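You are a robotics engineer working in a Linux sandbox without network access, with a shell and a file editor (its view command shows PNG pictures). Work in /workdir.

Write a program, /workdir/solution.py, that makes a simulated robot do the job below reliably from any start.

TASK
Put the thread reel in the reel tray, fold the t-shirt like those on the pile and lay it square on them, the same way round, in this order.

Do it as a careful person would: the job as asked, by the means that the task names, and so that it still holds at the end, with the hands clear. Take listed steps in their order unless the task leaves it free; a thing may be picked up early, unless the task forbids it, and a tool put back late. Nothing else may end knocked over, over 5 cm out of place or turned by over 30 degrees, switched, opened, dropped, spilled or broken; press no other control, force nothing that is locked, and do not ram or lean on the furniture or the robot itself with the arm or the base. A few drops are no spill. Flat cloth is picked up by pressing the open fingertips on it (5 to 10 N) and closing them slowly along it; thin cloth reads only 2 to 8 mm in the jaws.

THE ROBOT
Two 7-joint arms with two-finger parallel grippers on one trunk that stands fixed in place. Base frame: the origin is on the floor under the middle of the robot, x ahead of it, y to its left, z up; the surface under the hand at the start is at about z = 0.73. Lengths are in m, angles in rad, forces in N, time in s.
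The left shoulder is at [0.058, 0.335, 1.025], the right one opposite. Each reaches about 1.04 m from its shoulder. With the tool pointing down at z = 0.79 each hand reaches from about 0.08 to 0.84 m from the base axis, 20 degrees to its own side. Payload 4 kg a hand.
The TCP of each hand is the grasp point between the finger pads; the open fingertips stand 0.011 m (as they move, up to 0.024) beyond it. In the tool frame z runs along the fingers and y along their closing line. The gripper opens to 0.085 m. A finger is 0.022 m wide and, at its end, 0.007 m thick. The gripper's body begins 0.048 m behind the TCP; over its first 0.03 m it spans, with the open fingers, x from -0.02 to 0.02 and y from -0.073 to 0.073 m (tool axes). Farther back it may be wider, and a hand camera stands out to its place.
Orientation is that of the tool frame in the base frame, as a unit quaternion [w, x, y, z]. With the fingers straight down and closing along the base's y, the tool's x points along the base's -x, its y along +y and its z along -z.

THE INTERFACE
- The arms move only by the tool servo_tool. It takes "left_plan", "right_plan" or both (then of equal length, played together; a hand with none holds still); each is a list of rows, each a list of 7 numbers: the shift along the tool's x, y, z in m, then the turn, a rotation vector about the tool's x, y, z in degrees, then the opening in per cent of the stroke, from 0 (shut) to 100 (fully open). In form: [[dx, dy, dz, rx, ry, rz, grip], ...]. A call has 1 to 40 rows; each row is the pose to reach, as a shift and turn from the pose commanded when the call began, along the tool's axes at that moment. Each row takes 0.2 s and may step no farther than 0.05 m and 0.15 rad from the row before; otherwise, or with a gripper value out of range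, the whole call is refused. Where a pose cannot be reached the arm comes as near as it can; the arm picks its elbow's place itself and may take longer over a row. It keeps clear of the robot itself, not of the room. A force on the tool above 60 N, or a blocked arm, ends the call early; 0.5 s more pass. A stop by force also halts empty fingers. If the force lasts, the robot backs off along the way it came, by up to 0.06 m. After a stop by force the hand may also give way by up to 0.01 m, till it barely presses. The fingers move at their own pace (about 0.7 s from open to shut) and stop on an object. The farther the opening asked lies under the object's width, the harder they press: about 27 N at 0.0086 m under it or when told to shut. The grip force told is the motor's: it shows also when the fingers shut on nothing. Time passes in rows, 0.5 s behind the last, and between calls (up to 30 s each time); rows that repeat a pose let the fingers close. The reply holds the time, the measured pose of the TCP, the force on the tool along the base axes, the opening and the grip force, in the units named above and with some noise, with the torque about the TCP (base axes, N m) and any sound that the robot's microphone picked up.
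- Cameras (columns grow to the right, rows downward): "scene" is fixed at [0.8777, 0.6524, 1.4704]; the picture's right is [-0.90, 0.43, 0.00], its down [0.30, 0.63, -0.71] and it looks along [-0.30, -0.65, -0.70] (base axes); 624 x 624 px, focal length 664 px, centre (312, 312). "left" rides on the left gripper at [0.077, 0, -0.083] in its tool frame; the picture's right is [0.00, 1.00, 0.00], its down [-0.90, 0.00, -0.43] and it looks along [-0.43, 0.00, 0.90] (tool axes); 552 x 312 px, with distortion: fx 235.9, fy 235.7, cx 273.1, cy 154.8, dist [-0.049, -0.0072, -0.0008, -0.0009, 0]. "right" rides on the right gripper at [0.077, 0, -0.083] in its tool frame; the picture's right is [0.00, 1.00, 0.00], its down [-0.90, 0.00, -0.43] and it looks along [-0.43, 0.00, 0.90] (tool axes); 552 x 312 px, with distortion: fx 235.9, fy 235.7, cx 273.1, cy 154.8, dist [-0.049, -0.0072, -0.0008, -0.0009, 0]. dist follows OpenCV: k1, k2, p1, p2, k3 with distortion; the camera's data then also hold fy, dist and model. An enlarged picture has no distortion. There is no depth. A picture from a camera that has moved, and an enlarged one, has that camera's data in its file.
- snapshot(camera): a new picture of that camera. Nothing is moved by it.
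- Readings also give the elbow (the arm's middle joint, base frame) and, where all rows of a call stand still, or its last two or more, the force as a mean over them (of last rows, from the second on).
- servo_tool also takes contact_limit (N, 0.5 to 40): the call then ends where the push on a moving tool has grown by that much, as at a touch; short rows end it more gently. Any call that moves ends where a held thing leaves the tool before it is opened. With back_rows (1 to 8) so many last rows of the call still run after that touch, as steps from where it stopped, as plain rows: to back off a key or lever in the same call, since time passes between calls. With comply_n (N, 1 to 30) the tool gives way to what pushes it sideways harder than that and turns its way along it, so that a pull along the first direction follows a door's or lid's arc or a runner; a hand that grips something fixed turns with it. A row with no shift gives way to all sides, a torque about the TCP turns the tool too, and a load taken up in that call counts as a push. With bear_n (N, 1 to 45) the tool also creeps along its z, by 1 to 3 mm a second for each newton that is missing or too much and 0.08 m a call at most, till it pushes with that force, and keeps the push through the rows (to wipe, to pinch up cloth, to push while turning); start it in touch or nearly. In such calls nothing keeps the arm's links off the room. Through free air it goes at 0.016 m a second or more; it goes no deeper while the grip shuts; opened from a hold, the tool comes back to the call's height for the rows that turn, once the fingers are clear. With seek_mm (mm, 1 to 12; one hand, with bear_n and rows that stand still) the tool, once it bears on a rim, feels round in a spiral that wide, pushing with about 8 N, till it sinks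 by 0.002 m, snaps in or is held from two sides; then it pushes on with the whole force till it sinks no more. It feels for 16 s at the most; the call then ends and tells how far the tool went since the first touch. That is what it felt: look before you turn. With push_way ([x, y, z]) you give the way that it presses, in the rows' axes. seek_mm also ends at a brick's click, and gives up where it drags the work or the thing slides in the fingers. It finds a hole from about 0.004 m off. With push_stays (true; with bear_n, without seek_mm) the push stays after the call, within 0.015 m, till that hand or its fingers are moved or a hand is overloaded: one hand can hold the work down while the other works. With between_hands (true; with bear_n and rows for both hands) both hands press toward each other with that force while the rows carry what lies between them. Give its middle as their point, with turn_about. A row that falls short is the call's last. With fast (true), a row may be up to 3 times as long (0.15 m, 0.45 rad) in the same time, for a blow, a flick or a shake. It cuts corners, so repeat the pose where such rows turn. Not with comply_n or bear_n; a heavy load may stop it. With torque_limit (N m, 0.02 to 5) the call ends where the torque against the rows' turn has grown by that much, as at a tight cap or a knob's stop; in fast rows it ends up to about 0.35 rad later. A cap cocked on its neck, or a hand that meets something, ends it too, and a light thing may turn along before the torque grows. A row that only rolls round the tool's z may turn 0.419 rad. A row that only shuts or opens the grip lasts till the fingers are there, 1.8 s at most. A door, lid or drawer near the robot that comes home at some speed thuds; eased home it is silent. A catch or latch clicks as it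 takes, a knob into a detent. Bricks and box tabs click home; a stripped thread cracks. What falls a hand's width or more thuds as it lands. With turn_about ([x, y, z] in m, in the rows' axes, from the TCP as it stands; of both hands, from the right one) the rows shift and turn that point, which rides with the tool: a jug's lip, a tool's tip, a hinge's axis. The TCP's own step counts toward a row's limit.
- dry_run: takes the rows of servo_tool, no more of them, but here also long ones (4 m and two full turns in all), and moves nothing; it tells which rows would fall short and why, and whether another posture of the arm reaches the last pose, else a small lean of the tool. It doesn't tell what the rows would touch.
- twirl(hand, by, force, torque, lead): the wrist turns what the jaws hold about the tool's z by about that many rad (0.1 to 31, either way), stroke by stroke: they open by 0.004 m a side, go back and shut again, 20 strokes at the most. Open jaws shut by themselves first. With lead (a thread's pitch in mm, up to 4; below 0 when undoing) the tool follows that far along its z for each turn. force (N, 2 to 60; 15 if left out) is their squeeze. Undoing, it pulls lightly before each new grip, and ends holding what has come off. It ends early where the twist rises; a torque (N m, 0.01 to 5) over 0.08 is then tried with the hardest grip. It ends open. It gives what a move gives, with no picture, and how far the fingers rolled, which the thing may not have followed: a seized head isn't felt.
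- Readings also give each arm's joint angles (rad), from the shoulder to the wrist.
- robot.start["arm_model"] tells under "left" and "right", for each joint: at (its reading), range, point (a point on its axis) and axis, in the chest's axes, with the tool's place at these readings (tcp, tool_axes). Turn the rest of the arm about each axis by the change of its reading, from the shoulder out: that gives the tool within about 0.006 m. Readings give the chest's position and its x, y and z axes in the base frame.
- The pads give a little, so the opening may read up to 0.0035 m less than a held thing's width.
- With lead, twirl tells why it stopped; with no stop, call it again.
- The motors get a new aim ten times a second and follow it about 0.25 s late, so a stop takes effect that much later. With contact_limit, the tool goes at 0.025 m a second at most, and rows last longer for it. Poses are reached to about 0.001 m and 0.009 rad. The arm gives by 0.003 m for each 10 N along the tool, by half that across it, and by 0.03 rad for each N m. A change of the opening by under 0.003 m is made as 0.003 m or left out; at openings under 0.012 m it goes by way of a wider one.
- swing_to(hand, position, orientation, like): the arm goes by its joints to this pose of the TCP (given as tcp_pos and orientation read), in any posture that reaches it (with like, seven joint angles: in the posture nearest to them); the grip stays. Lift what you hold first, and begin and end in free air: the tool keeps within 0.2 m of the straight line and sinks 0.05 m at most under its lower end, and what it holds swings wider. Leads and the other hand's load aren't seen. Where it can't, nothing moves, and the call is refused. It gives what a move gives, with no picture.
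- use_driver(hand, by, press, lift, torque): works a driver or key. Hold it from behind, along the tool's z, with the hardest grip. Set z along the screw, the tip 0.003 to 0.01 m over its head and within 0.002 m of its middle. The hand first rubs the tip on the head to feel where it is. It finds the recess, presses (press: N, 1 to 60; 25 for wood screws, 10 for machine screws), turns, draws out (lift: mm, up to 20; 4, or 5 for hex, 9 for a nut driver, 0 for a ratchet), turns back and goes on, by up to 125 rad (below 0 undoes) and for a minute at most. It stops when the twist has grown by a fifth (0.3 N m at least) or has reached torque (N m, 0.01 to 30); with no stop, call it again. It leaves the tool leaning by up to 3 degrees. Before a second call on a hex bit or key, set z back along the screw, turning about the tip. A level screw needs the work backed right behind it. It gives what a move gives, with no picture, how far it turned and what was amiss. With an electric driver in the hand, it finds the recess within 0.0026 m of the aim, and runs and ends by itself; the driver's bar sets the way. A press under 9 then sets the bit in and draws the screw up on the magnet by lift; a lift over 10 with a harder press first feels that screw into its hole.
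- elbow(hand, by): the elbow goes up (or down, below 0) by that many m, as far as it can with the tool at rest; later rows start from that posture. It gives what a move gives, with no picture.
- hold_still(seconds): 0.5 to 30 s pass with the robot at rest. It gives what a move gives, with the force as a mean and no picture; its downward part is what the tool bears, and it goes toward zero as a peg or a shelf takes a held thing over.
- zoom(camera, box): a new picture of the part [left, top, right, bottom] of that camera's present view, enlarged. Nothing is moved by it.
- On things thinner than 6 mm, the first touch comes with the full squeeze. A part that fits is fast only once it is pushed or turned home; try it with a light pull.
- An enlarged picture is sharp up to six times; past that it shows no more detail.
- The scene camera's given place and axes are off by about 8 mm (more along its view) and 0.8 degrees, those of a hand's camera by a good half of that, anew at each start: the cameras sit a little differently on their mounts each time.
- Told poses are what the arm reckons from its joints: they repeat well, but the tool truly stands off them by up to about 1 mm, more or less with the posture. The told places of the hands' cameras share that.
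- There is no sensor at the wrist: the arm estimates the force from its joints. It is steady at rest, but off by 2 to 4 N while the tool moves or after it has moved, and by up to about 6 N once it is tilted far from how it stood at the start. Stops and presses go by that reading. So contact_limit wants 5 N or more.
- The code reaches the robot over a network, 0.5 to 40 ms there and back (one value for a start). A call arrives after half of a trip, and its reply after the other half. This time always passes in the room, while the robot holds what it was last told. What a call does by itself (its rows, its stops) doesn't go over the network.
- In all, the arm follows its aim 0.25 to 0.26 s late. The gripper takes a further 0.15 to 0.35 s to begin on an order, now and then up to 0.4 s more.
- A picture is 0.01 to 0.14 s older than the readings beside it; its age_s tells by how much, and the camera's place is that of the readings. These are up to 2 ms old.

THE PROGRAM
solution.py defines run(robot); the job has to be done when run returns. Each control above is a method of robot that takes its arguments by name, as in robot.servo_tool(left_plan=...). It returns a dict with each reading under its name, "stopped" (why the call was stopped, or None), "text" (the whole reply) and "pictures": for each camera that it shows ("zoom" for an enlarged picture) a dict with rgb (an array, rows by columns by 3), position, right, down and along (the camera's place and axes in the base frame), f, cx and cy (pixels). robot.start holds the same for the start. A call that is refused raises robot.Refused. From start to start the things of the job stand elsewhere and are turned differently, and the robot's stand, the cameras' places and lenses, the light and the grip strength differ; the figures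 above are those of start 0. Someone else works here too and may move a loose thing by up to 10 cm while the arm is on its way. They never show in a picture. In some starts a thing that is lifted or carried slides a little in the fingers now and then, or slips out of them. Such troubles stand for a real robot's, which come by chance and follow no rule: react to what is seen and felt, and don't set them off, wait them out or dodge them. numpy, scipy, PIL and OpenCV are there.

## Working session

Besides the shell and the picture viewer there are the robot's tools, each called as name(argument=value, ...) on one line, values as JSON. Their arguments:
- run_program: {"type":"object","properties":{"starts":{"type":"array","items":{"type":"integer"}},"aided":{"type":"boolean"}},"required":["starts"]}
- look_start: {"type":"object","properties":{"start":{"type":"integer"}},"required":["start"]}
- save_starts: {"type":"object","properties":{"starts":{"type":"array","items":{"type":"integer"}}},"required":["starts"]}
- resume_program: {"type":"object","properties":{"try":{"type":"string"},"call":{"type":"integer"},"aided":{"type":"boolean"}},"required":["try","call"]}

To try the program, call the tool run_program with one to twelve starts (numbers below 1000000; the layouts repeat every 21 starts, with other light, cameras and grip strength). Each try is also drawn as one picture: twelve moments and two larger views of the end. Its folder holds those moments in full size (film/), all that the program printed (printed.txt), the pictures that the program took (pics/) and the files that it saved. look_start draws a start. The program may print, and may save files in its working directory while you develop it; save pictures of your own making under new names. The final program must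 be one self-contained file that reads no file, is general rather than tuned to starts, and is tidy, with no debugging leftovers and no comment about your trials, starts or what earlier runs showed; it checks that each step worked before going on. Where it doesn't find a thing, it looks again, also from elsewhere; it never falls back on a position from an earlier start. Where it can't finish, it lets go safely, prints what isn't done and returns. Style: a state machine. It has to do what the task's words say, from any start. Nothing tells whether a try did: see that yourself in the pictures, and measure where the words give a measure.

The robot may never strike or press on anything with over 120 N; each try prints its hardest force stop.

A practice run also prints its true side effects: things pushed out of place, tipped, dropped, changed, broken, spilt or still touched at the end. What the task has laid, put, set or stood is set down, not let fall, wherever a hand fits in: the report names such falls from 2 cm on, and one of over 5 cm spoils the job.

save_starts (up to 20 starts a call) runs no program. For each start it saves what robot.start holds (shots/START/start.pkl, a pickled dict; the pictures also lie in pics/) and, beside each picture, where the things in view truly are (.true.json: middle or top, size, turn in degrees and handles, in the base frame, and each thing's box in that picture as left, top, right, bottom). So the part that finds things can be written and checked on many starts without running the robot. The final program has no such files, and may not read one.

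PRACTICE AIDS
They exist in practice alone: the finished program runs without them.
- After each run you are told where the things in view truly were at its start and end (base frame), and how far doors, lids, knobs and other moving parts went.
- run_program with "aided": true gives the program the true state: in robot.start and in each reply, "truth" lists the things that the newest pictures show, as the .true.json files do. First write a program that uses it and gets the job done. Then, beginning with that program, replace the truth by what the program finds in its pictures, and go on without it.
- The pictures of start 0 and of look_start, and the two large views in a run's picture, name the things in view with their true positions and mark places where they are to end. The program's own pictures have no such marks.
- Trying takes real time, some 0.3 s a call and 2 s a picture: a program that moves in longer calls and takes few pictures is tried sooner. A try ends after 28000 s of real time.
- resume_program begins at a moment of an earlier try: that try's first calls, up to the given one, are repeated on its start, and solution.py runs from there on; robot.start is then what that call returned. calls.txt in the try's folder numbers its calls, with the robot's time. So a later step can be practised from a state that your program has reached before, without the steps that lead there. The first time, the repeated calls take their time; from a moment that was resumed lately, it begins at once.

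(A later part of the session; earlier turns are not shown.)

View /workdir/pics/s.jpg

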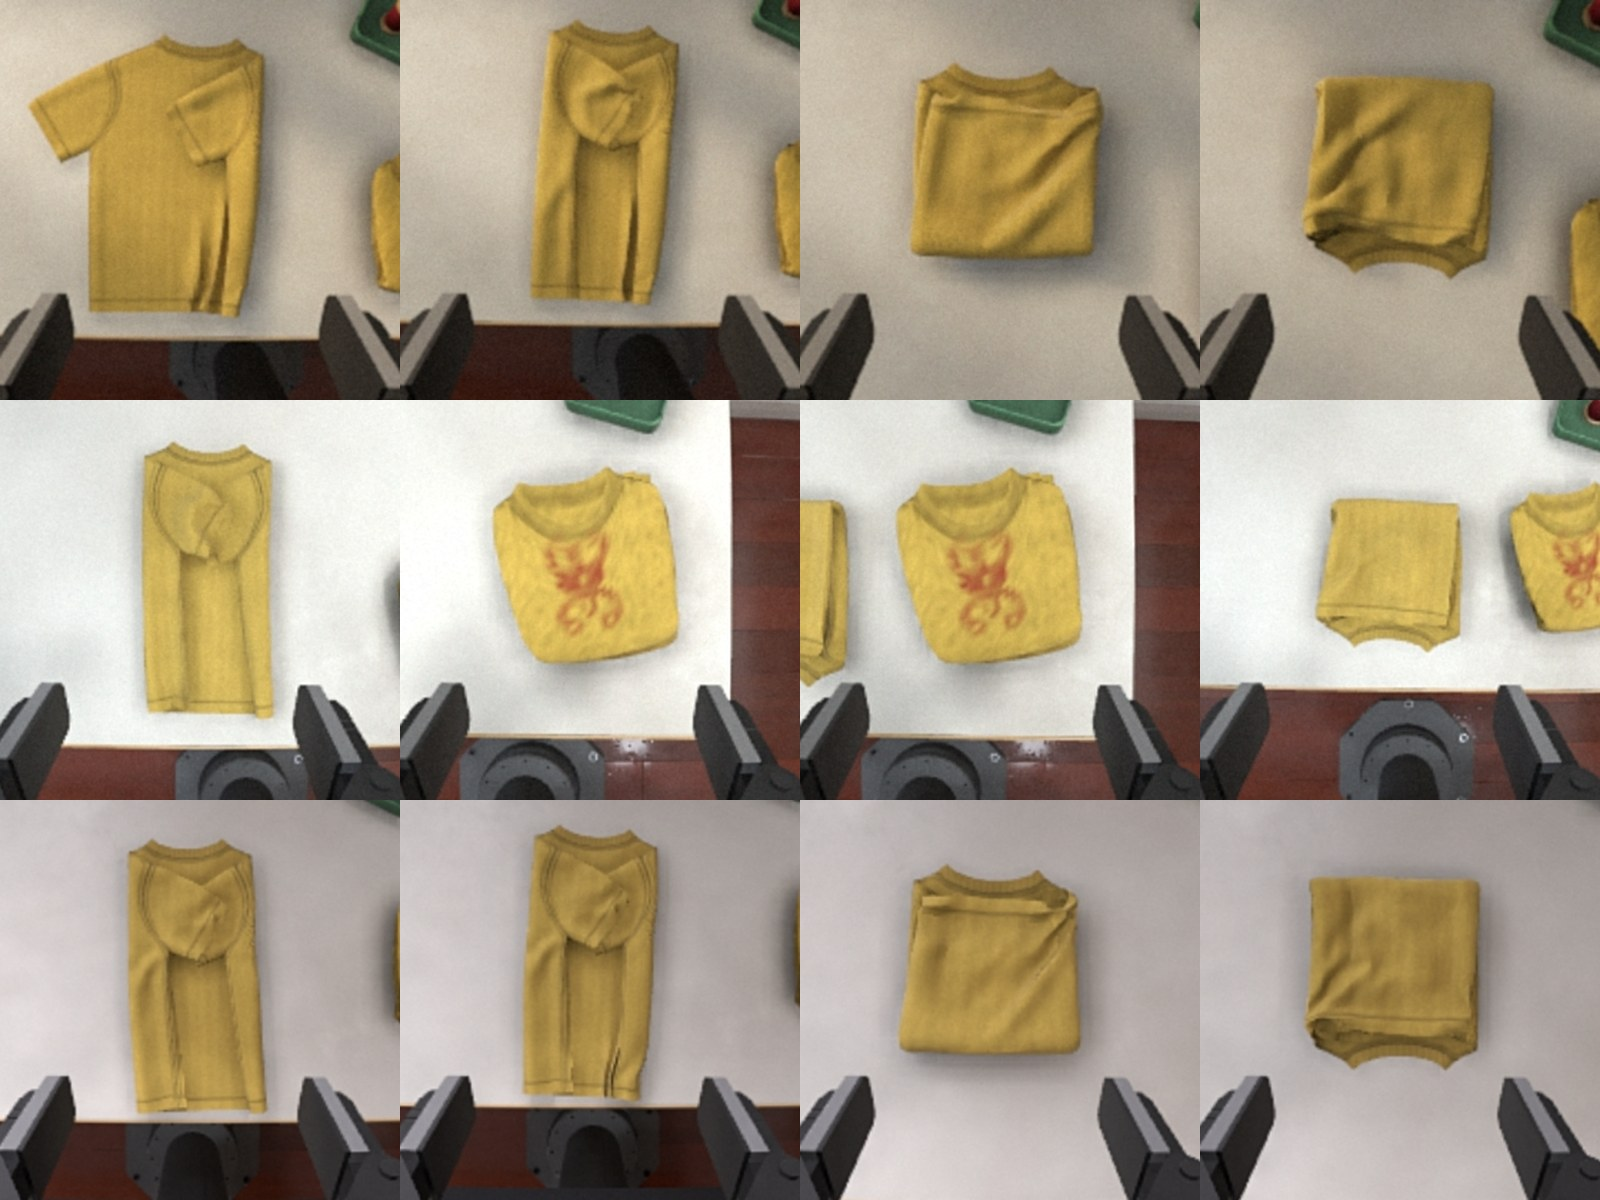

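```bash
cd /workdir; for r in 34 28 29 21; do echo "#### $r"; sed -n '/== check_sides/,/== fold_hem/p' runs/015_start$r/printed.txt | sed 's/ neck.*//; s/ q[-0-9.,]* E[0-9.]*//g' | grep -v "share 0\.[0-5]\|snap" | cut -c1-170 | awk '/== fold_side/{n++} n<2' ; done 2>&1 | grep -v "o8[45]"; sed -n '/== check_sides/,/== fold_hem/p' runs/015_start21/printed.txt | sed 's/ neck.*//' | grep "T own\|share 0.[6-9]\|share 1"
```

```text
#### 34
== check_sides after call 18
      T own [[0.333, 0.005, 0.732], [0.334, 0.274, 0.735], [0.603, 0.349, 0.733], [0.603, -0.069, 0.733]]
     share 1.00 [101, 133, 133, 133, 177, 203, 214, 190, 110] [105, 133, 133, 134, 178, 202, 213, 189, 109]
     share 0.65
   shirt (0.334,0.141,-0.2) folded () next FOLD_SIDE -1 {'right': (0.257, 0.194)}
== fold_side after call 20
[21] t=38 n11  | r [ 0.591 -0.07   0.737] e1/0 F-2 o32.0
[22] t=40 n7 bear_n  | r [ 0.591 -0.069  0.731] e7/0 F8 o32.0
[23] t=48 n10 bear_n  | r [ 0.592 -0.055  0.732] e1/0 F6 o2.7
[24] t=52 n20  | r [0.589 0.165 0.739] e7/0 F-0 o2.7
[25] t=54 n1  | r [0.589 0.165 0.739] e0/0 F-0 o16.0
[26] t=55 n6  | r [0.589 0.193 0.769] e1/0 F0 o16.0
[27] t=56 n2  | r [0.589 0.193 0.84 ] e0/0 F-2 o16.0
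== check_sides after call 27
      T own [[0.332, 0.063, 0.736], [0.334, 0.274, 0.735], [0.604, 0.347, 0.733], [0.599, 0.17, 0.74]]
     share 0.71
     share 0.82 [89, 134, 134, 134, 179, 203, 215, 191, 110] [95, 92, 89, 87, 83, 81, 80, 80, 79]
   shirt (0.334,0.140,-0.5) folded (-1,) next FOLD_SIDE -1 {'left': (np.float64(0.01771882352699361), np.float64(0.07728539143957673))}
#### 28
== check_sides after call 18
      T own [[0.447, 0.025, 0.732], [0.444, 0.294, 0.735], [0.713, 0.372, 0.733], [0.718, -0.046, 0.733]]
     share 1.00 [119, 134, 133, 133, 177, 201, 214, 188, 109] [91, 133, 133, 134, 177, 202, 213, 188, 109]
     share 0.66
   shirt (0.446,0.160,0.8) folded () next FOLD_SIDE -1 {'right': (0.257, 0.194)}
== fold_side after call 20
[21] t=41 n11  | r [ 0.705 -0.046  0.738] e1/0 F1 o32.5
[22] t=43 n7 bear_n  | r [ 0.705 -0.045  0.73 ] e7/0 F7 o32.5
[23] t=50 n10 bear_n  | r [ 0.706 -0.032  0.732] e2/0 F7 o2.4
[24] t=56 n20  | r [0.702 0.187 0.741] e5/0 F1 o2.4
[25] t=57 n1  | r [0.701 0.188 0.742] e1/0 F1 o16.4
[26] t=59 n6  | r [0.701 0.217 0.771] e1/0 F1 o16.4
[27] t=60 n2  | r [0.702 0.216 0.84 ] e1/1 F1 o16.4
== check_sides after call 27
      T own [[0.449, 0.084, 0.736], [0.445, 0.293, 0.733], [0.713, 0.371, 0.732], [0.713, 0.204, 0.739]]
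     share 0.71
     share 0.89 [135, 135, 134, 133, 176, 200, 212, 187, 107] [90, 88, 83, 80, 78, 77, 77, 77, 77]
   shirt (0.447,0.157,1.5) folded (-1,) next FOLD_SIDE 1 {'left': (0.257, 0.194), 'right': (0.016, 0.1165)}
#### 29
== check_sides after call 17
      T own [[0.318, -0.128, 0.732], [0.317, 0.141, 0.735], [0.586, 0.218, 0.733], [0.589, -0.2, 0.733]]
     share 1.00 [117, 0, 133, 132, 177, 201, 214, 189, 108] [97, 132, 133, 133, 177, 203, 213, 189, 108]
     share 0.66
   shirt (0.318,0.007,0.3) folded () next FOLD_SIDE -1 {'right': (0.257, 0.194)}
== fold_side after call 19
[20] t=36 n11  | r [ 0.577 -0.201  0.738] e1/0 F-1 o31.5
[21] t=38 n7 bear_n  | r [ 0.577 -0.201  0.73 ] e7/0 F7 o31.5
[22] t=40 n10 bear_n  | r [ 0.578 -0.188  0.732] e2/0 F8 o2.1
[23] t=45 n20  | r [0.574 0.034 0.742] e4/0 F2 o2.1
[24] t=46 n1  | r [0.574 0.034 0.741] e1/0 F1 o16.0
[25] t=48 n6  | r [0.574 0.061 0.77 ] e2/0 F-1 o16.0
[26] t=49 n2  | r [0.575 0.062 0.839] e1/0 F-0 o16.0
== check_sides after call 26
      T own [[0.316, -0.069, 0.736], [0.318, 0.141, 0.734], [0.587, 0.215, 0.733], [0.581, 0.036, 0.741]]
     share 0.70
     share 0.83 [120, 134, 134, 134, 177, 202, 214, 188, 108] [93, 91, 87, 85, 81, 79, 78, 78, 77]
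   shirt (0.319,0.004,0.1) folded (-1,) next FOLD_SIDE 1 {'left': (0.257, 0.194), 'right': (0.016, 0.1165)}
#### 21
== check_sides after call 27
      T own [[0.442, -0.075, 0.732], [0.443, 0.194, 0.735], [0.713, 0.268, 0.733], [0.712, -0.15, 0.733]]
     share 1.00 [113, 133, 133, 133, 177, 201, 213, 187, 108] [120, 133, 133, 133, 177, 201, 213, 188, 107]
     share 0.64
   shirt (0.444,0.060,-0.3) folded () next FOLD_SIDE -1 {'right': (0.257, 0.194), 'left': (0.016, 0.1165)}
== fold_side after call 29
[30] t=59 n15  | l [ 0.458 -0.072  0.738] e2/0 F1 o32.0 | r [ 0.7   -0.151  0.737] e1/1 F-1 o32.0
[31] t=60 n7 bear_n  | l [ 0.458 -0.072  0.73 ] e7/0 F7 o32.0 | r [ 0.701 -0.15   0.731] e7/1 F7 o32.0
[32] t=68 n10 bear_n  | l [ 0.459 -0.059  0.732] e2/0 F7 o2.3 | r [ 0.702 -0.136  0.732] e1/0 F8 o2.3
[33] t=73 n20  | l [0.459 0.034 0.741] e6/0 F-0 o2.3 | r [0.7   0.084 0.741] e5/0 F0 o2.3
[34] t=74 n1  | l [0.459 0.034 0.741] e0/0 F-0 o16.4 | r [0.7   0.084 0.741] e0/0 F0 o16.0
[35] t=76 n6  | l [0.46  0.062 0.771] e1/0 F1 o16.4 | r [0.699 0.112 0.77 ] e1/0 F0 o16.4
[36] t=77 n2  | l [0.459 0.062 0.841] e1/0 F1 o16.4 | r [0.699 0.111 0.839] e1/1 F-1 o16.4
== check_sides after call 36
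      T own [[0.444, 0.032, 0.741], [0.443, 0.192, 0.733], [0.714, 0.262, 0.733], [0.71, 0.091, 0.741]]
     share 0.70
     share 1.00 [121, 134, 134, 134, 177, 201, 213, 190, 109] [75, 76, 77, 77, 77, 76, 77, 78, 78]
     share 0.60
   shirt (0.441,0.056,-0.7) folded (-1,) next FOLD_SIDE 1 {'left': (0.257, 0.194), 'right': (0.016, 0.1165)}
      T own [[0.442, -0.075, 0.732], [0.443, 0.194, 0.735], [0.713, 0.268, 0.733], [0.712, -0.15, 0.733]]
     share 1.00 [113, 133, 133, 133, 177, 201, 213, 187, 108] [120, 133, 133, 133, 177, 201, 213, 188, 107]
     share 0.64
      T own [[0.444, 0.032, 0.741], [0.443, 0.192, 0.733], [0.714, 0.262, 0.733], [0.71, 0.091, 0.741]]
     share 0.70
     share 1.00 [121, 134, 134, 134, 177, 201, 213, 190, 109] [75, 76, 77, 77, 77, 76, 77, 78, 78]
     share 0.60
      T own [[0.442, 0.021, 0.742], [0.444, 0.071, 0.742], [0.707, 0.009, 0.744], [0.706, 0.079, 0.74]]
     share 0.67
     share 0.86 [71, 74, 77, 79, 80, 79, 80, 80, 80] [81, 82, 82, 81, 81, 81, 82, 82, 82]
```

```bash
cd /workdir/dev && cat p1_motion.py
```

```text
"""Put the thread reel in its tray, fold the t-shirt and lay it square on the pile.

The shirt lies face down. Both hands fold its sides in and its hem up to the collar. One hand
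slides the packet half round; then both take it by its shoulders and turn it over onto the pile.
Lengths are in m and angles in degrees, in the base frame.
"""
from collections import Counter
from contextlib import suppress
from dataclasses import dataclass, replace
from enum import Enum, auto

import cv2
import numpy as np
from scipy.optimize import least_squares
from scipy.spatial.transform import Rotation

HANDS = ("left", "right")
SIDE = {"left": 1, "right": -1}
OTHER = {"left": "right", "right": "left"}
SHOULDER = {hand: np.array([0.058, 0.335 * SIDE[hand], 1.025]) for hand in HANDS}
FINGERS_DOWN = np.diag([-1.0, 1.0, -1.0])
UP = np.array([0.0, 0.0, 1.0])
TABLE = 0.73
CLEAR = TABLE + 0.11              # fingertips this high pass over everything
STROKE = 0.085
TCP_TO_TIP = 0.024
WRIST_TO_TIP = 0.334
WRIST_RANGE = (0.27, 0.705)       # distances from the shoulder that keep the elbow off its stops
UPPER_ARM = 0.42
EVERYDAY_POSTURE = [0.0, 0.3, 0.0, 1.95, 0.0, 0.9, 0.0]
CAMERA_FROM_TIP = np.array([0.077, 0.0, -0.083 - TCP_TO_TIP])
CAMERA_TILT = 25.4
MOUNT_SPREAD = np.array([0.003, 0.003, 0.007, 0.4, 0.4, 0.4])    # how far a camera may sit off
HALF_SHIRT = np.array([(0.0, 0.1335), (0.206, 0.1335), (0.19, 0.1725), (0.266, 0.218),
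                       (0.332, 0.088), (0.353, 0.046), (0.341, 0.02)])      # from the hem's middle
HALF_STRIP = (0.07, 0.08)         # at the hem and at the shoulders
CLOTH_HEIGHT = 0.004
PACKET_HEIGHT = 0.016
PILE_HEIGHT = 0.034               # where the pile is widest
STACK_HEIGHT = 0.052              # the same with the shirt on it
TRAY_RIM = 0.021
REEL_RADIUS, REEL_HEIGHT = 0.016, 0.042
MAP_STEP = 0.002                  # MAP holds x and y of the cells in which things are looked for
MAP = np.dstack(np.meshgrid(np.arange(0.2, 0.95, MAP_STEP), np.arange(-0.55, 0.6, MAP_STEP), indexing="ij"))


class Mishap(Exception):
    """A step did not go as planned."""


# ---------------------------------------------------------------- geometry

def direction(angle):
    """The level unit vector at this angle from the base's x."""
    return np.array([np.cos(np.radians(angle)), np.sin(np.radians(angle)), 0.0])


def bearing(vector):
    return np.degrees(np.arctan2(vector[1], vector[0]))


def wrapped(angle):
    return (angle + 180.0) % 360.0 - 180.0


def point(xy, z):
    return np.array([xy[0], xy[1], z])


@dataclass(frozen=True)
class Frame:
    """Axes on the table: u runs along the heading, v to the left of it."""
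    x: float
    y: float
    heading: float

    def at(self, u, v, height=0.0):
        origin = np.array([self.x, self.y, TABLE + height])
        return origin + u * direction(self.heading) + v * direction(self.heading + 90)

    def local(self, points):
        axes = np.array([direction(self.heading)[:2], direction(self.heading + 90)[:2]])
        return (np.asarray(points)[..., :2] - [self.x, self.y]) @ axes.T

    def moved(self, u, v=0.0):
        return Frame(*self.at(u, v)[:2], self.heading)


@dataclass(frozen=True, eq=False)
class Pose:
    """A hand: the point between its shut fingertips, and its opening.

    The fingers point down, are turned by yaw and then lean by the level vector `lean`.
    """
    tip: np.ndarray
    yaw: float
    lean: np.ndarray
    opening: float

    def rotation(self):
        leaning = Rotation.from_rotvec(np.cross(self.lean, UP), degrees=True)
        return (leaning * Rotation.from_euler("z", self.yaw, degrees=True)).as_matrix() @ FINGERS_DOWN

    def wrist(self):
        return self.tip - self.rotation()[:, 2] * WRIST_TO_TIP

    def shifted(self, shift):
        return replace(self, tip=self.tip + shift)

    def blended(self, other, share):
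        return Pose(self.tip + (other.tip - self.tip) * share,
                    self.yaw + (other.yaw - self.yaw) * share,
                    self.lean + (other.lean - self.lean) * share,
                    self.opening + (other.opening - self.opening) * share)

    def within_reach(self, hand):
        """The same pose, leaning as much more or less as the arm's length asks for."""
        outward = direction(bearing(self.tip - SHOULDER[hand]))
        pose = self
        for _ in range(120):
            span = np.linalg.norm(pose.wrist() - SHOULDER[hand])
            excess = span - np.clip(span, *WRIST_RANGE)
            if abs(excess) < 3e-4 or np.linalg.norm(pose.lean) > 60:
                break
            pose = replace(pose, lean=pose.lean + outward * np.clip(excess * 150, -5, 5))
        return pose


def looking_down(hand, xy, height):
    """The pose in which the hand's camera sees a place from above, clear of the fingers.

    Near the robot the hand turns aside: an upper arm that passes the vertical may flip over.
    """
    for heading in (0, 30 * SIDE[hand], 60 * SIDE[hand]):
        camera = point(xy, TABLE + height) - 0.15 * height * direction(heading)
        pose = Pose(camera, heading + 180 * SIDE[hand], direction(heading) * CAMERA_TILT, STROKE)
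        pose = pose.shifted(-pose.rotation() @ CAMERA_FROM_TIP)
        if np.linalg.norm(pose.wrist() - SHOULDER[hand] - UPPER_ARM * UP) > 0.36:
            break
    return pose


def parked(hand):
    return Pose(np.array([0.42, 0.39 * SIDE[hand], TABLE + 0.22]), 180 * SIDE[hand], 0 * UP, STROKE)


# ---------------------------------------------------------------- motion

class Arms:
    """Turns poses in the base frame into the rows of servo_tool, and checks that they were reached."""

    def __init__(self, robot):
        self.robot = robot
        self.reading = robot.start
        self.aim = {}                       # the pose last commanded, as (position, rotation)
        self.pose = {}
        self.unsure = set()                 # hands whose aim was last read while they were loaded
        for hand in HANDS:                  # the last joint tells on which turn the wrist stands
            yaw = SIDE[hand] * (150 - np.degrees(self.reading[hand + "_joint angles"][6]))
            self._adopt_reading(hand, Pose(UP, yaw, UP, self.opening(hand)))

    def opening(self, hand):
        return self.reading[hand + "_opening"]

    def push(self, hand):
        return self.reading[hand + "_contact_force"][2]

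    def measured(self, hand):
        w, x, y, z = self.reading[hand + "_orientation"]
        return np.array(self.reading[hand + "_tcp_pos"]), Rotation.from_quat([x, y, z, w]).as_matrix()

    def _adopt_reading(self, hand, like):
        position, rotation = self.aim[hand] = self.measured(hand)
        fingers = rotation[:, 2]
        lean = direction(bearing(fingers)) * np.degrees(np.arccos(np.clip(-fingers[2], -1, 1)))
        upright = Rotation.from_rotvec(-np.cross(lean, UP), degrees=True).as_matrix() @ rotation
        yaw = like.yaw + wrapped(bearing(-upright[:, 0]) - like.yaw)
        self.pose[hand] = Pose(position + fingers * TCP_TO_TIP, yaw, lean, like.opening)

    def move(self, ways, step=0.04, turn=7.0, rest=0, **options):
        """Takes each hand through its list of poses, in rows of at most `step` and `turn`."""
        rows = {hand: [] for hand in ways}
        now = {hand: self.pose[hand] for hand in ways}
        for index in range(max(map(len, ways.values()))):
            goal = {hand: way[min(index, len(way) - 1)] for hand, way in ways.items()}
            count = max(self._rows_needed(hand, now[hand], goal[hand], step, turn) for hand in ways)
            for hand in ways:
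                rows[hand] += [now[hand].blended(goal[hand], (i + 1) / count) for i in range(count)]
            now = goal
        self.play({hand: poses + poses[-1:] * rest for hand, poses in rows.items()}, **options)

    @staticmethod
    def _rows_needed(hand, start, goal, step, turn):
        samples = [start.blended(goal, share).within_reach(hand) for share in np.linspace(0, 1, 5)]
        rate = max(np.hypot(b.yaw - a.yaw, np.linalg.norm(b.lean - a.lean))
                   for a, b in zip(samples, samples[1:])) * 4
        return max(1, int(np.ceil(max(np.linalg.norm(goal.tip - start.tip) / step, rate / turn))))

    def play(self, rows, **options):
        """Plays one row for each pose. A touch ends it early only where contact_limit is given."""
        for first in range(0, max(map(len, rows.values())), 40):
            part = {hand: poses[first:first + 40] for hand, poses in rows.items()}
            plans = {hand + "_plan": self._plan(hand, poses) for hand, poses in part.items()}
            try:
                self.reading = self.robot.servo_tool(**plans, **options)
            except self.robot.Refused as refusal:
                for hand in part:
                    self._adopt_reading(hand, self.pose[hand])
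                raise Mishap(f"a move was refused: {refusal}") from None
            stopped = self.reading["stopped"]
            loaded = bool(stopped) or "bear_n" in options
            misses = [self._settle(hand, poses[-1], loaded) for hand, poses in part.items()]
            if stopped and "contact_limit" in options:
                return
            if stopped:
                raise Mishap(f"a move was stopped: {stopped}")
            if not loaded and max(misses) > 0.012:
                raise Mishap("a hand did not get to its place")

    def _plan(self, hand, poses):
        origin, axes = self.aim[hand]
        plan = []
        for pose in poses:
            rotation = pose.within_reach(hand).rotation()
            position = pose.tip - rotation[:, 2] * TCP_TO_TIP
            turn = Rotation.from_matrix(axes.T @ rotation).as_rotvec(degrees=True)
            grip = np.clip(pose.opening / STROKE * 100, 0, 100)
            plan.append([float(value) for value in (*axes.T @ (position - origin), *turn, grip)])
            self.aim[hand] = position, rotation
        return plan

    def _settle(self, hand, goal, loaded):
        """Books where the hand has ended and returns how far that is from its aim."""
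        miss = np.linalg.norm(self.measured(hand)[0] - self.aim[hand][0])
        self.pose[hand] = goal
        if loaded or miss > 0.004 or hand in self.unsure:
            self._adopt_reading(hand, goal)
            self.unsure.discard(hand)
        if loaded:
            self.unsure.add(hand)
        return miss

    def set_opening(self, hands, opening, rest=1):
        self.move({hand: [replace(self.pose[hand], opening=opening)] for hand in hands}, rest=rest)

    def set_down(self, hand, lowest):
        """Lowers the hand till it feels a touch. One high above `lowest` counts when it is felt again."""
        for _ in range(3):
            before = self.pose[hand].tip[2]
            self.move({hand: [lowest]}, step=0.005, contact_limit=6)
            after = self.pose[hand].tip[2]
            if before - after < 0.004 or after - lowest.tip[2] < 0.016:
                return

    def rise(self, hands, height):
        """Straight up till the fingertips are at least this high."""
        low = {hand: [self.pose[hand].shifted(UP * (height - self.pose[hand].tip[2]))]
               for hand in hands if self.pose[hand].tip[2] < height - 0.005}
        if low:
            self.move(low)


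    def park(self, hand):
        if np.linalg.norm(self.pose[hand].tip - parked(hand).tip) > 0.01:
            self.rise(HANDS, CLEAR)
            self.move({hand: [parked(hand)]})

    def unwind(self, hand):
        """Parks the arm by its joints, in its everyday posture."""
        pose = parked(hand)
        x, y, z, w = Rotation.from_matrix(pose.rotation()).as_quat()
        try:
            self.reading = self.robot.swing_to(hand=hand, position=(pose.tip + TCP_TO_TIP * UP).tolist(),
                                               orientation=[float(q) for q in (w, x, y, z)], like=EVERYDAY_POSTURE)
        except self.robot.Refused:
            self.park(hand)
        else:
            self._adopt_reading(hand, replace(pose, opening=self.opening(hand)))
```

```bash
cd /workdir/dev && cat p2_vision.py
```

```text
# ---------------------------------------------------------------- pictures

class View:
    """A picture: its colours, told relative to the table's, and where its pixels lie in the room."""

    def __init__(self, picture, hand=None, tool=None, mount=np.zeros(6)):
        self.picture, self.hand, self.mount = picture, hand, mount
        self.lens = np.array([[picture["f"], 0, picture["cx"] - 0.5],
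                              [0, picture.get("fy", picture["f"]), picture["cy"] - 0.5], [0, 0, 1]])
        self.distortion = np.array(picture["dist"], float)
        rgb = cv2.GaussianBlur(np.asarray(picture["rgb"], np.float32), (0, 0), 0.6) + 4
        self.clear = self._clear_of_fingers(tool, rgb.shape[:2])
        redness, yellowness = np.log(rgb[..., 0] / rgb[..., 1]), np.log(rgb[..., 1] / rgb[..., 2])
        bright = self.clear & (rgb[..., 1] > 0.55 * np.percentile(rgb[..., 1][self.clear], 95))
        table = bright & (yellowness < np.percentile(yellowness[bright], 15) + 0.2)
        self.redness = redness - np.median(redness[table])
        self.yellowness = yellowness - np.median(yellowness[table])
        self.light = rgb[..., 1] / np.median(rgb[..., 1][table])

    def _clear_of_fingers(self, tool, shape):
        clear = np.ones(shape, np.uint8)
        if tool is not None:
            position, rotation, opening = tool
            gap, end = opening / 2 - 0.007, 0.031 - 0.16 * opening
            for side in (1, -1):
                finger = [(x, side * y, z) for x in (-0.017, 0.017) for y, z in
                          ((gap, end), (gap + 0.021, end), (gap, -0.035), (gap + 0.045, -0.035))]
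                corners = self.pixels(position + np.array(finger) @ rotation.T)
                cv2.fillConvexPoly(clear, cv2.convexHull(corners.astype(np.int32)), 0)
            if opening < 0.06:
                held = np.array(np.meshgrid((-0.04, 0.02), (-0.024, 0.024), (-0.03, 0.024))).reshape(3, -1).T
                corners = self.pixels(position + held @ rotation.T)
                cv2.fillConvexPoly(clear, cv2.convexHull(corners.astype(np.int32)), 0)
            clear[int(0.9 * shape[0]):] = 0
        return clear > 0

    def camera(self):
        """The camera's place and axes, put right by what is known of its mount."""
        axes = np.array([self.picture[name] for name in ("right", "down", "along")], float).T
        position = np.array(self.picture["position"]) + axes @ self.mount[:3]
        return position, axes @ Rotation.from_rotvec(self.mount[3:], degrees=True).as_matrix()

    def pixels(self, points):
        position, axes = self.camera()
        local = (points - position) @ axes
        flat = np.clip(local[..., :2] / np.maximum(local[..., 2:], 1e-3), -1.6, 1.6)
        squared = (flat ** 2).sum(-1, keepdims=True)
        flat = flat * (1 + self.distortion[0] * squared + self.distortion[1] * squared ** 2)
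        return flat * self.lens.diagonal()[:2] + self.lens[:2, 2]

    def places(self, pixels, height):
        """Where the rays through these pixels are this high above the table, as x and y."""
        position, axes = self.camera()
        flat = cv2.undistortPoints(pixels.reshape(-1, 1, 2).astype(float), self.lens, self.distortion)[:, 0]
        rays = np.column_stack([flat, np.ones(len(flat))]) @ axes.T
        return position[:2] + rays[:, :2] * (TABLE + height - position[2]) / np.minimum(rays[:, 2:], -0.05)

    def from_above(self, layer, height):
        """A layer of the picture laid on MAP at this height, with nan where it is not seen."""
        pixels = self.pixels(np.dstack([MAP, np.full(MAP.shape[:2], TABLE + height)])).astype(np.float32)
        layer = np.where(self.clear, layer, np.nan).astype(np.float32)
        return cv2.remap(layer, pixels[..., 0], pixels[..., 1], cv2.INTER_LINEAR, borderValue=np.nan)

    def cloth(self):
        return np.minimum.reduce([self.yellowness - 0.28, self.yellowness - self.redness - 0.2,
                                  self.redness + 0.12, self.light - 0.12])

    def green(self):
        return np.minimum(-0.2 - self.redness, self.yellowness + 0.1)

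    def thread(self):
        return np.minimum(self.redness - 0.75, 0.3 - self.yellowness)

    def wood(self):
        """From 0 to 1: how much a pixel looks like the reel's bare ends."""
        warm = np.clip((self.redness + self.yellowness - 0.08) / 0.15, 0, 1)
        return warm * (self.cloth() < 0) * (self.redness < 0.32) * (self.light > 0.45)

    def blobs(self, layer, height):
        """The patches where a layer is above zero, the largest first."""
        zoom = 3
        mask = cv2.resize(np.where(self.clear, layer, -1).astype(np.float32), None, fx=zoom, fy=zoom) > 0
        mask = cv2.morphologyEx(mask.astype(np.uint8), cv2.MORPH_OPEN, np.ones((5, 5), np.uint8))
        inner = cv2.erode(self.clear.astype(np.uint8), np.ones((5, 5), np.uint8), borderValue=0)
        found = []
        for contour in cv2.findContours(mask, cv2.RETR_EXTERNAL, cv2.CHAIN_APPROX_NONE)[0]:
            if len(contour) > 12 * zoom:
                contour = contour[::zoom, 0]
                seen = inner[contour[:, 1] // zoom, contour[:, 0] // zoom] > 0
                found.append(Blob(self, (contour + 0.5) / zoom - 0.5, seen, height))
        return sorted((blob for blob in found if on_map(blob.centre)), key=lambda blob: -blob.area)


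class Blob:
    """The outline of a patch in a picture. `seen` marks its true edges, as against where the view ends."""

    def __init__(self, view, pixels, seen, height):
        self.view, self.pixels, self.seen, self.height = view, pixels, seen, height
        self.outline = view.places(pixels, height)
        moments = cv2.moments((self.outline * 1000).astype(np.float32))
        self.area = moments["m00"] / 1e6
        self.centre = np.array([moments["m10"], moments["m01"]]) / max(moments["m00"], 1e-9) / 1000
        self.whole = seen.mean() > 0.97

    def edge(self):
        return self.view.places(self.pixels[self.seen], self.height)

    def covers(self, place):
        return cv2.pointPolygonTest((self.outline * 1000).astype(np.float32), tuple(place[:2] * 1000), False) > 0


def on_map(xy):
    return bool(np.all(xy > MAP[0, 0]) and np.all(xy < MAP[-1, -1]))


def distances(points, polygon):
    """How far each point lies from the nearest side of a polygon."""
    starts, sides = polygon, np.roll(polygon, -1, axis=0) - polygon
    offsets = points[:, None] - starts
    shares = np.clip((offsets * sides).sum(-1) / np.maximum((sides ** 2).sum(-1), 1e-12), 0, 1)
    return np.linalg.norm(offsets - shares[..., None] * sides, axis=-1).min(axis=1)


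# ---------------------------------------------------------------- finding things

def half_width(u):
    """Of the strip that the side folds leave. It tapers, so that the hem's flaps are wide and stay shut."""
    return np.interp(u, [0.0, HALF_SHIRT[4, 0]], HALF_STRIP)


def shirt_shape(folded=()):
    """The shirt's outline in its own frame, with these sides (1 left, -1 right) folded in."""
    u, v = HALF_SHIRT.T
    left, right = (np.column_stack([u, side * (np.minimum(v, half_width(u)) if side in folded else v)])
                   for side in (1, -1))
    return np.vstack([left, right[::-1]])


def match_shape(views, shape):
    """The frame in which a shape best covers the cloth seen, to a few mm and degrees."""
    cloth = sum(np.nan_to_num(view.from_above(np.sign(view.cloth()), CLOTH_HEIGHT)) for view in views)
    cloth = np.clip(cloth, -1, 1)[::2, ::2]
    cell, reach, best = 2 * MAP_STEP, 110, (-np.inf, None)
    for heading in range(-35, 36, 5):
        corners = np.array([Frame(0, 0, heading).at(u, v)[1::-1] for u, v in shape]) / cell + reach
        inside = cv2.fillPoly(np.zeros((2 * reach + 1,) * 2, np.float32), [corners.round().astype(np.int32)], 1)
        pattern = 2 * inside - cv2.dilate(inside, np.ones((11, 11), np.uint8))
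        score = cv2.filter2D(cloth, -1, pattern, borderType=cv2.BORDER_CONSTANT)
        row, column = np.unravel_index(score.argmax(), score.shape)
        best = max(best, (score.max(), Frame(*MAP[2 * row, 2 * column], heading)), key=lambda pair: pair[0])
    return best[1]


def fit_shape(views, shape, calibrate=False):
    """Fits a shape to the cloth's edges. Gives its frame, the cloth's blobs and the share of them on it.

    With calibrate, the mounts of the hands' cameras are fitted too, and left in the views.
    """
    rough = match_shape(views, shape)
    contour = (shape * 1000).astype(np.float32)
    blobs = [blob for view in views for blob in view.blobs(view.cloth(), CLOTH_HEIGHT)
             if blob.area > 0.003 and blob.seen.any()
             and cv2.pointPolygonTest(contour, tuple(rough.local(blob.centre) * 1000), True) > -10]
    if not blobs:
        raise Mishap("the shirt is not in view")

    def frame_of(values):
        return Frame(rough.x + values[0] / 1000, rough.y + values[1] / 1000, rough.heading + values[2])

    def misfit(values):
        if calibrate:
            for view in views:
                view.mount = values[3:].reshape(2, 6)[HANDS.index(view.hand)] * MOUNT_SPREAD
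        edges = np.vstack([blob.edge()[::2] for blob in blobs])
        return np.concatenate([distances(frame_of(values).local(edges), shape) * 1000, values[3:]])

    values = np.zeros(15 if calibrate else 3)
    for tolerance in (10.0, 2.0):
        values = least_squares(misfit, values, loss="cauchy", f_scale=tolerance, max_nfev=30).x
    return frame_of(values), blobs, np.mean(misfit(values) < 7)


@dataclass(frozen=True)
class Box:
    """A rectangle about the origin of a frame."""
    frame: Frame
    length: float
    width: float

    def corners(self):
        return np.array([(-1, -1), (1, -1), (1, 1), (-1, 1)]) * [self.length / 2, self.width / 2]

    @property
    def centre(self):
        return np.array([self.frame.x, self.frame.y])


def fit_box(blob, heading=0.0):
    """The rectangle that best fits a blob's edge, turned by less than 45 degrees from `heading`."""
    edge = blob.edge()
    centre, _, angle = cv2.minAreaRect((edge * 1000).astype(np.float32))
    angle = heading + (angle - heading + 45) % 90 - 45
    size = np.ptp(Frame(0, 0, angle).local(edge), axis=0) * 1000

    def box_of(values):
        return Box(Frame(*values[:2] / 1000, values[2]), *values[3:] / 1000)

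    def misfit(values):
        box = box_of(values)
        return distances(box.frame.local(edge), box.corners()) * 1000

    return box_of(least_squares(misfit, [*centre, angle, *size], loss="soft_l1", f_scale=2.0).x)


def squared_to_fold(box, blob):
    """The box, turned to match the side that its frame points away from."""
    u, v = box.frame.local(blob.edge()).T
    fold = (np.abs(u + box.length / 2) < 0.012) & (np.abs(v) < 0.4 * box.width)
    slope = np.polyfit(v[fold], u[fold], 1)[0] if fold.sum() > 20 else 0.0
    return replace(box, frame=replace(box.frame, heading=box.frame.heading - np.degrees(slope)))


def find_pile(view, height=PILE_HEIGHT):
    """The blob of folded shirts: the cloth that has a print on it."""
    for blob in view.blobs(view.cloth(), height):
        inside = cv2.fillPoly(np.zeros(view.clear.shape, np.uint8), [blob.pixels.round().astype(np.int32)], 1)
        redness = view.redness[inside > 0]
        if 0.012 < blob.area < 0.06 and np.mean(redness > np.median(redness) + 0.15) > 0.02:
            return blob
    return None


def find_packet(view, near):
    blobs = [blob for blob in view.blobs(view.cloth(), PACKET_HEIGHT)
             if blob.area > 0.01 and np.linalg.norm(blob.centre - near) < 0.16]
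    return min(blobs, key=lambda blob: np.linalg.norm(blob.centre - near), default=None)


def find_tray(view):
    return next((blob for blob in view.blobs(view.green(), TRAY_RIM) if 0.003 < blob.area < 0.025), None)


def find_upright_reel(view, floor=0.0):
    """The middle of the reel's top: a disc of bare wood with none around it."""
    wood = view.from_above(view.wood(), floor + REEL_HEIGHT)
    radius = np.hypot(*np.mgrid[-12:13, -12:13]) * MAP_STEP
    disc, ring = radius <= REEL_RADIUS, (radius > REEL_RADIUS) & (radius < 1.45 * REEL_RADIUS)
    score = cv2.filter2D(np.nan_to_num(wood), -1, disc / disc.sum() - ring / ring.sum())
    hidden = cv2.filter2D(np.isnan(wood).astype(np.float32), -1, ring / ring.sum())
    score -= hidden
    near_best = score > score.max() - 0.05
    peak = MAP[np.unravel_index(score.argmax(), score.shape)]
    near_best &= np.linalg.norm(MAP - peak, axis=-1) < REEL_RADIUS
    return MAP[near_best].mean(axis=0) if score.max() > 0.55 else None


def find_lying_reel(view):
    """The middle of a small patch of red thread in light surroundings."""
    for blob in view.blobs(view.thread(), REEL_RADIUS):
        turns = np.linspace(0, 360, 24, endpoint=False)
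        ring = view.pixels(np.array([point(blob.centre, TABLE) + 0.04 * direction(turn) for turn in turns]))
        columns, rows = np.clip(ring.round().astype(int), 0, np.array(view.clear.shape[::-1]) - 1).T
        if 2.5e-4 < blob.area < 2e-3 and np.mean(view.light[rows, columns] > 0.3) > 0.75:
            return blob.centre
    return None
```

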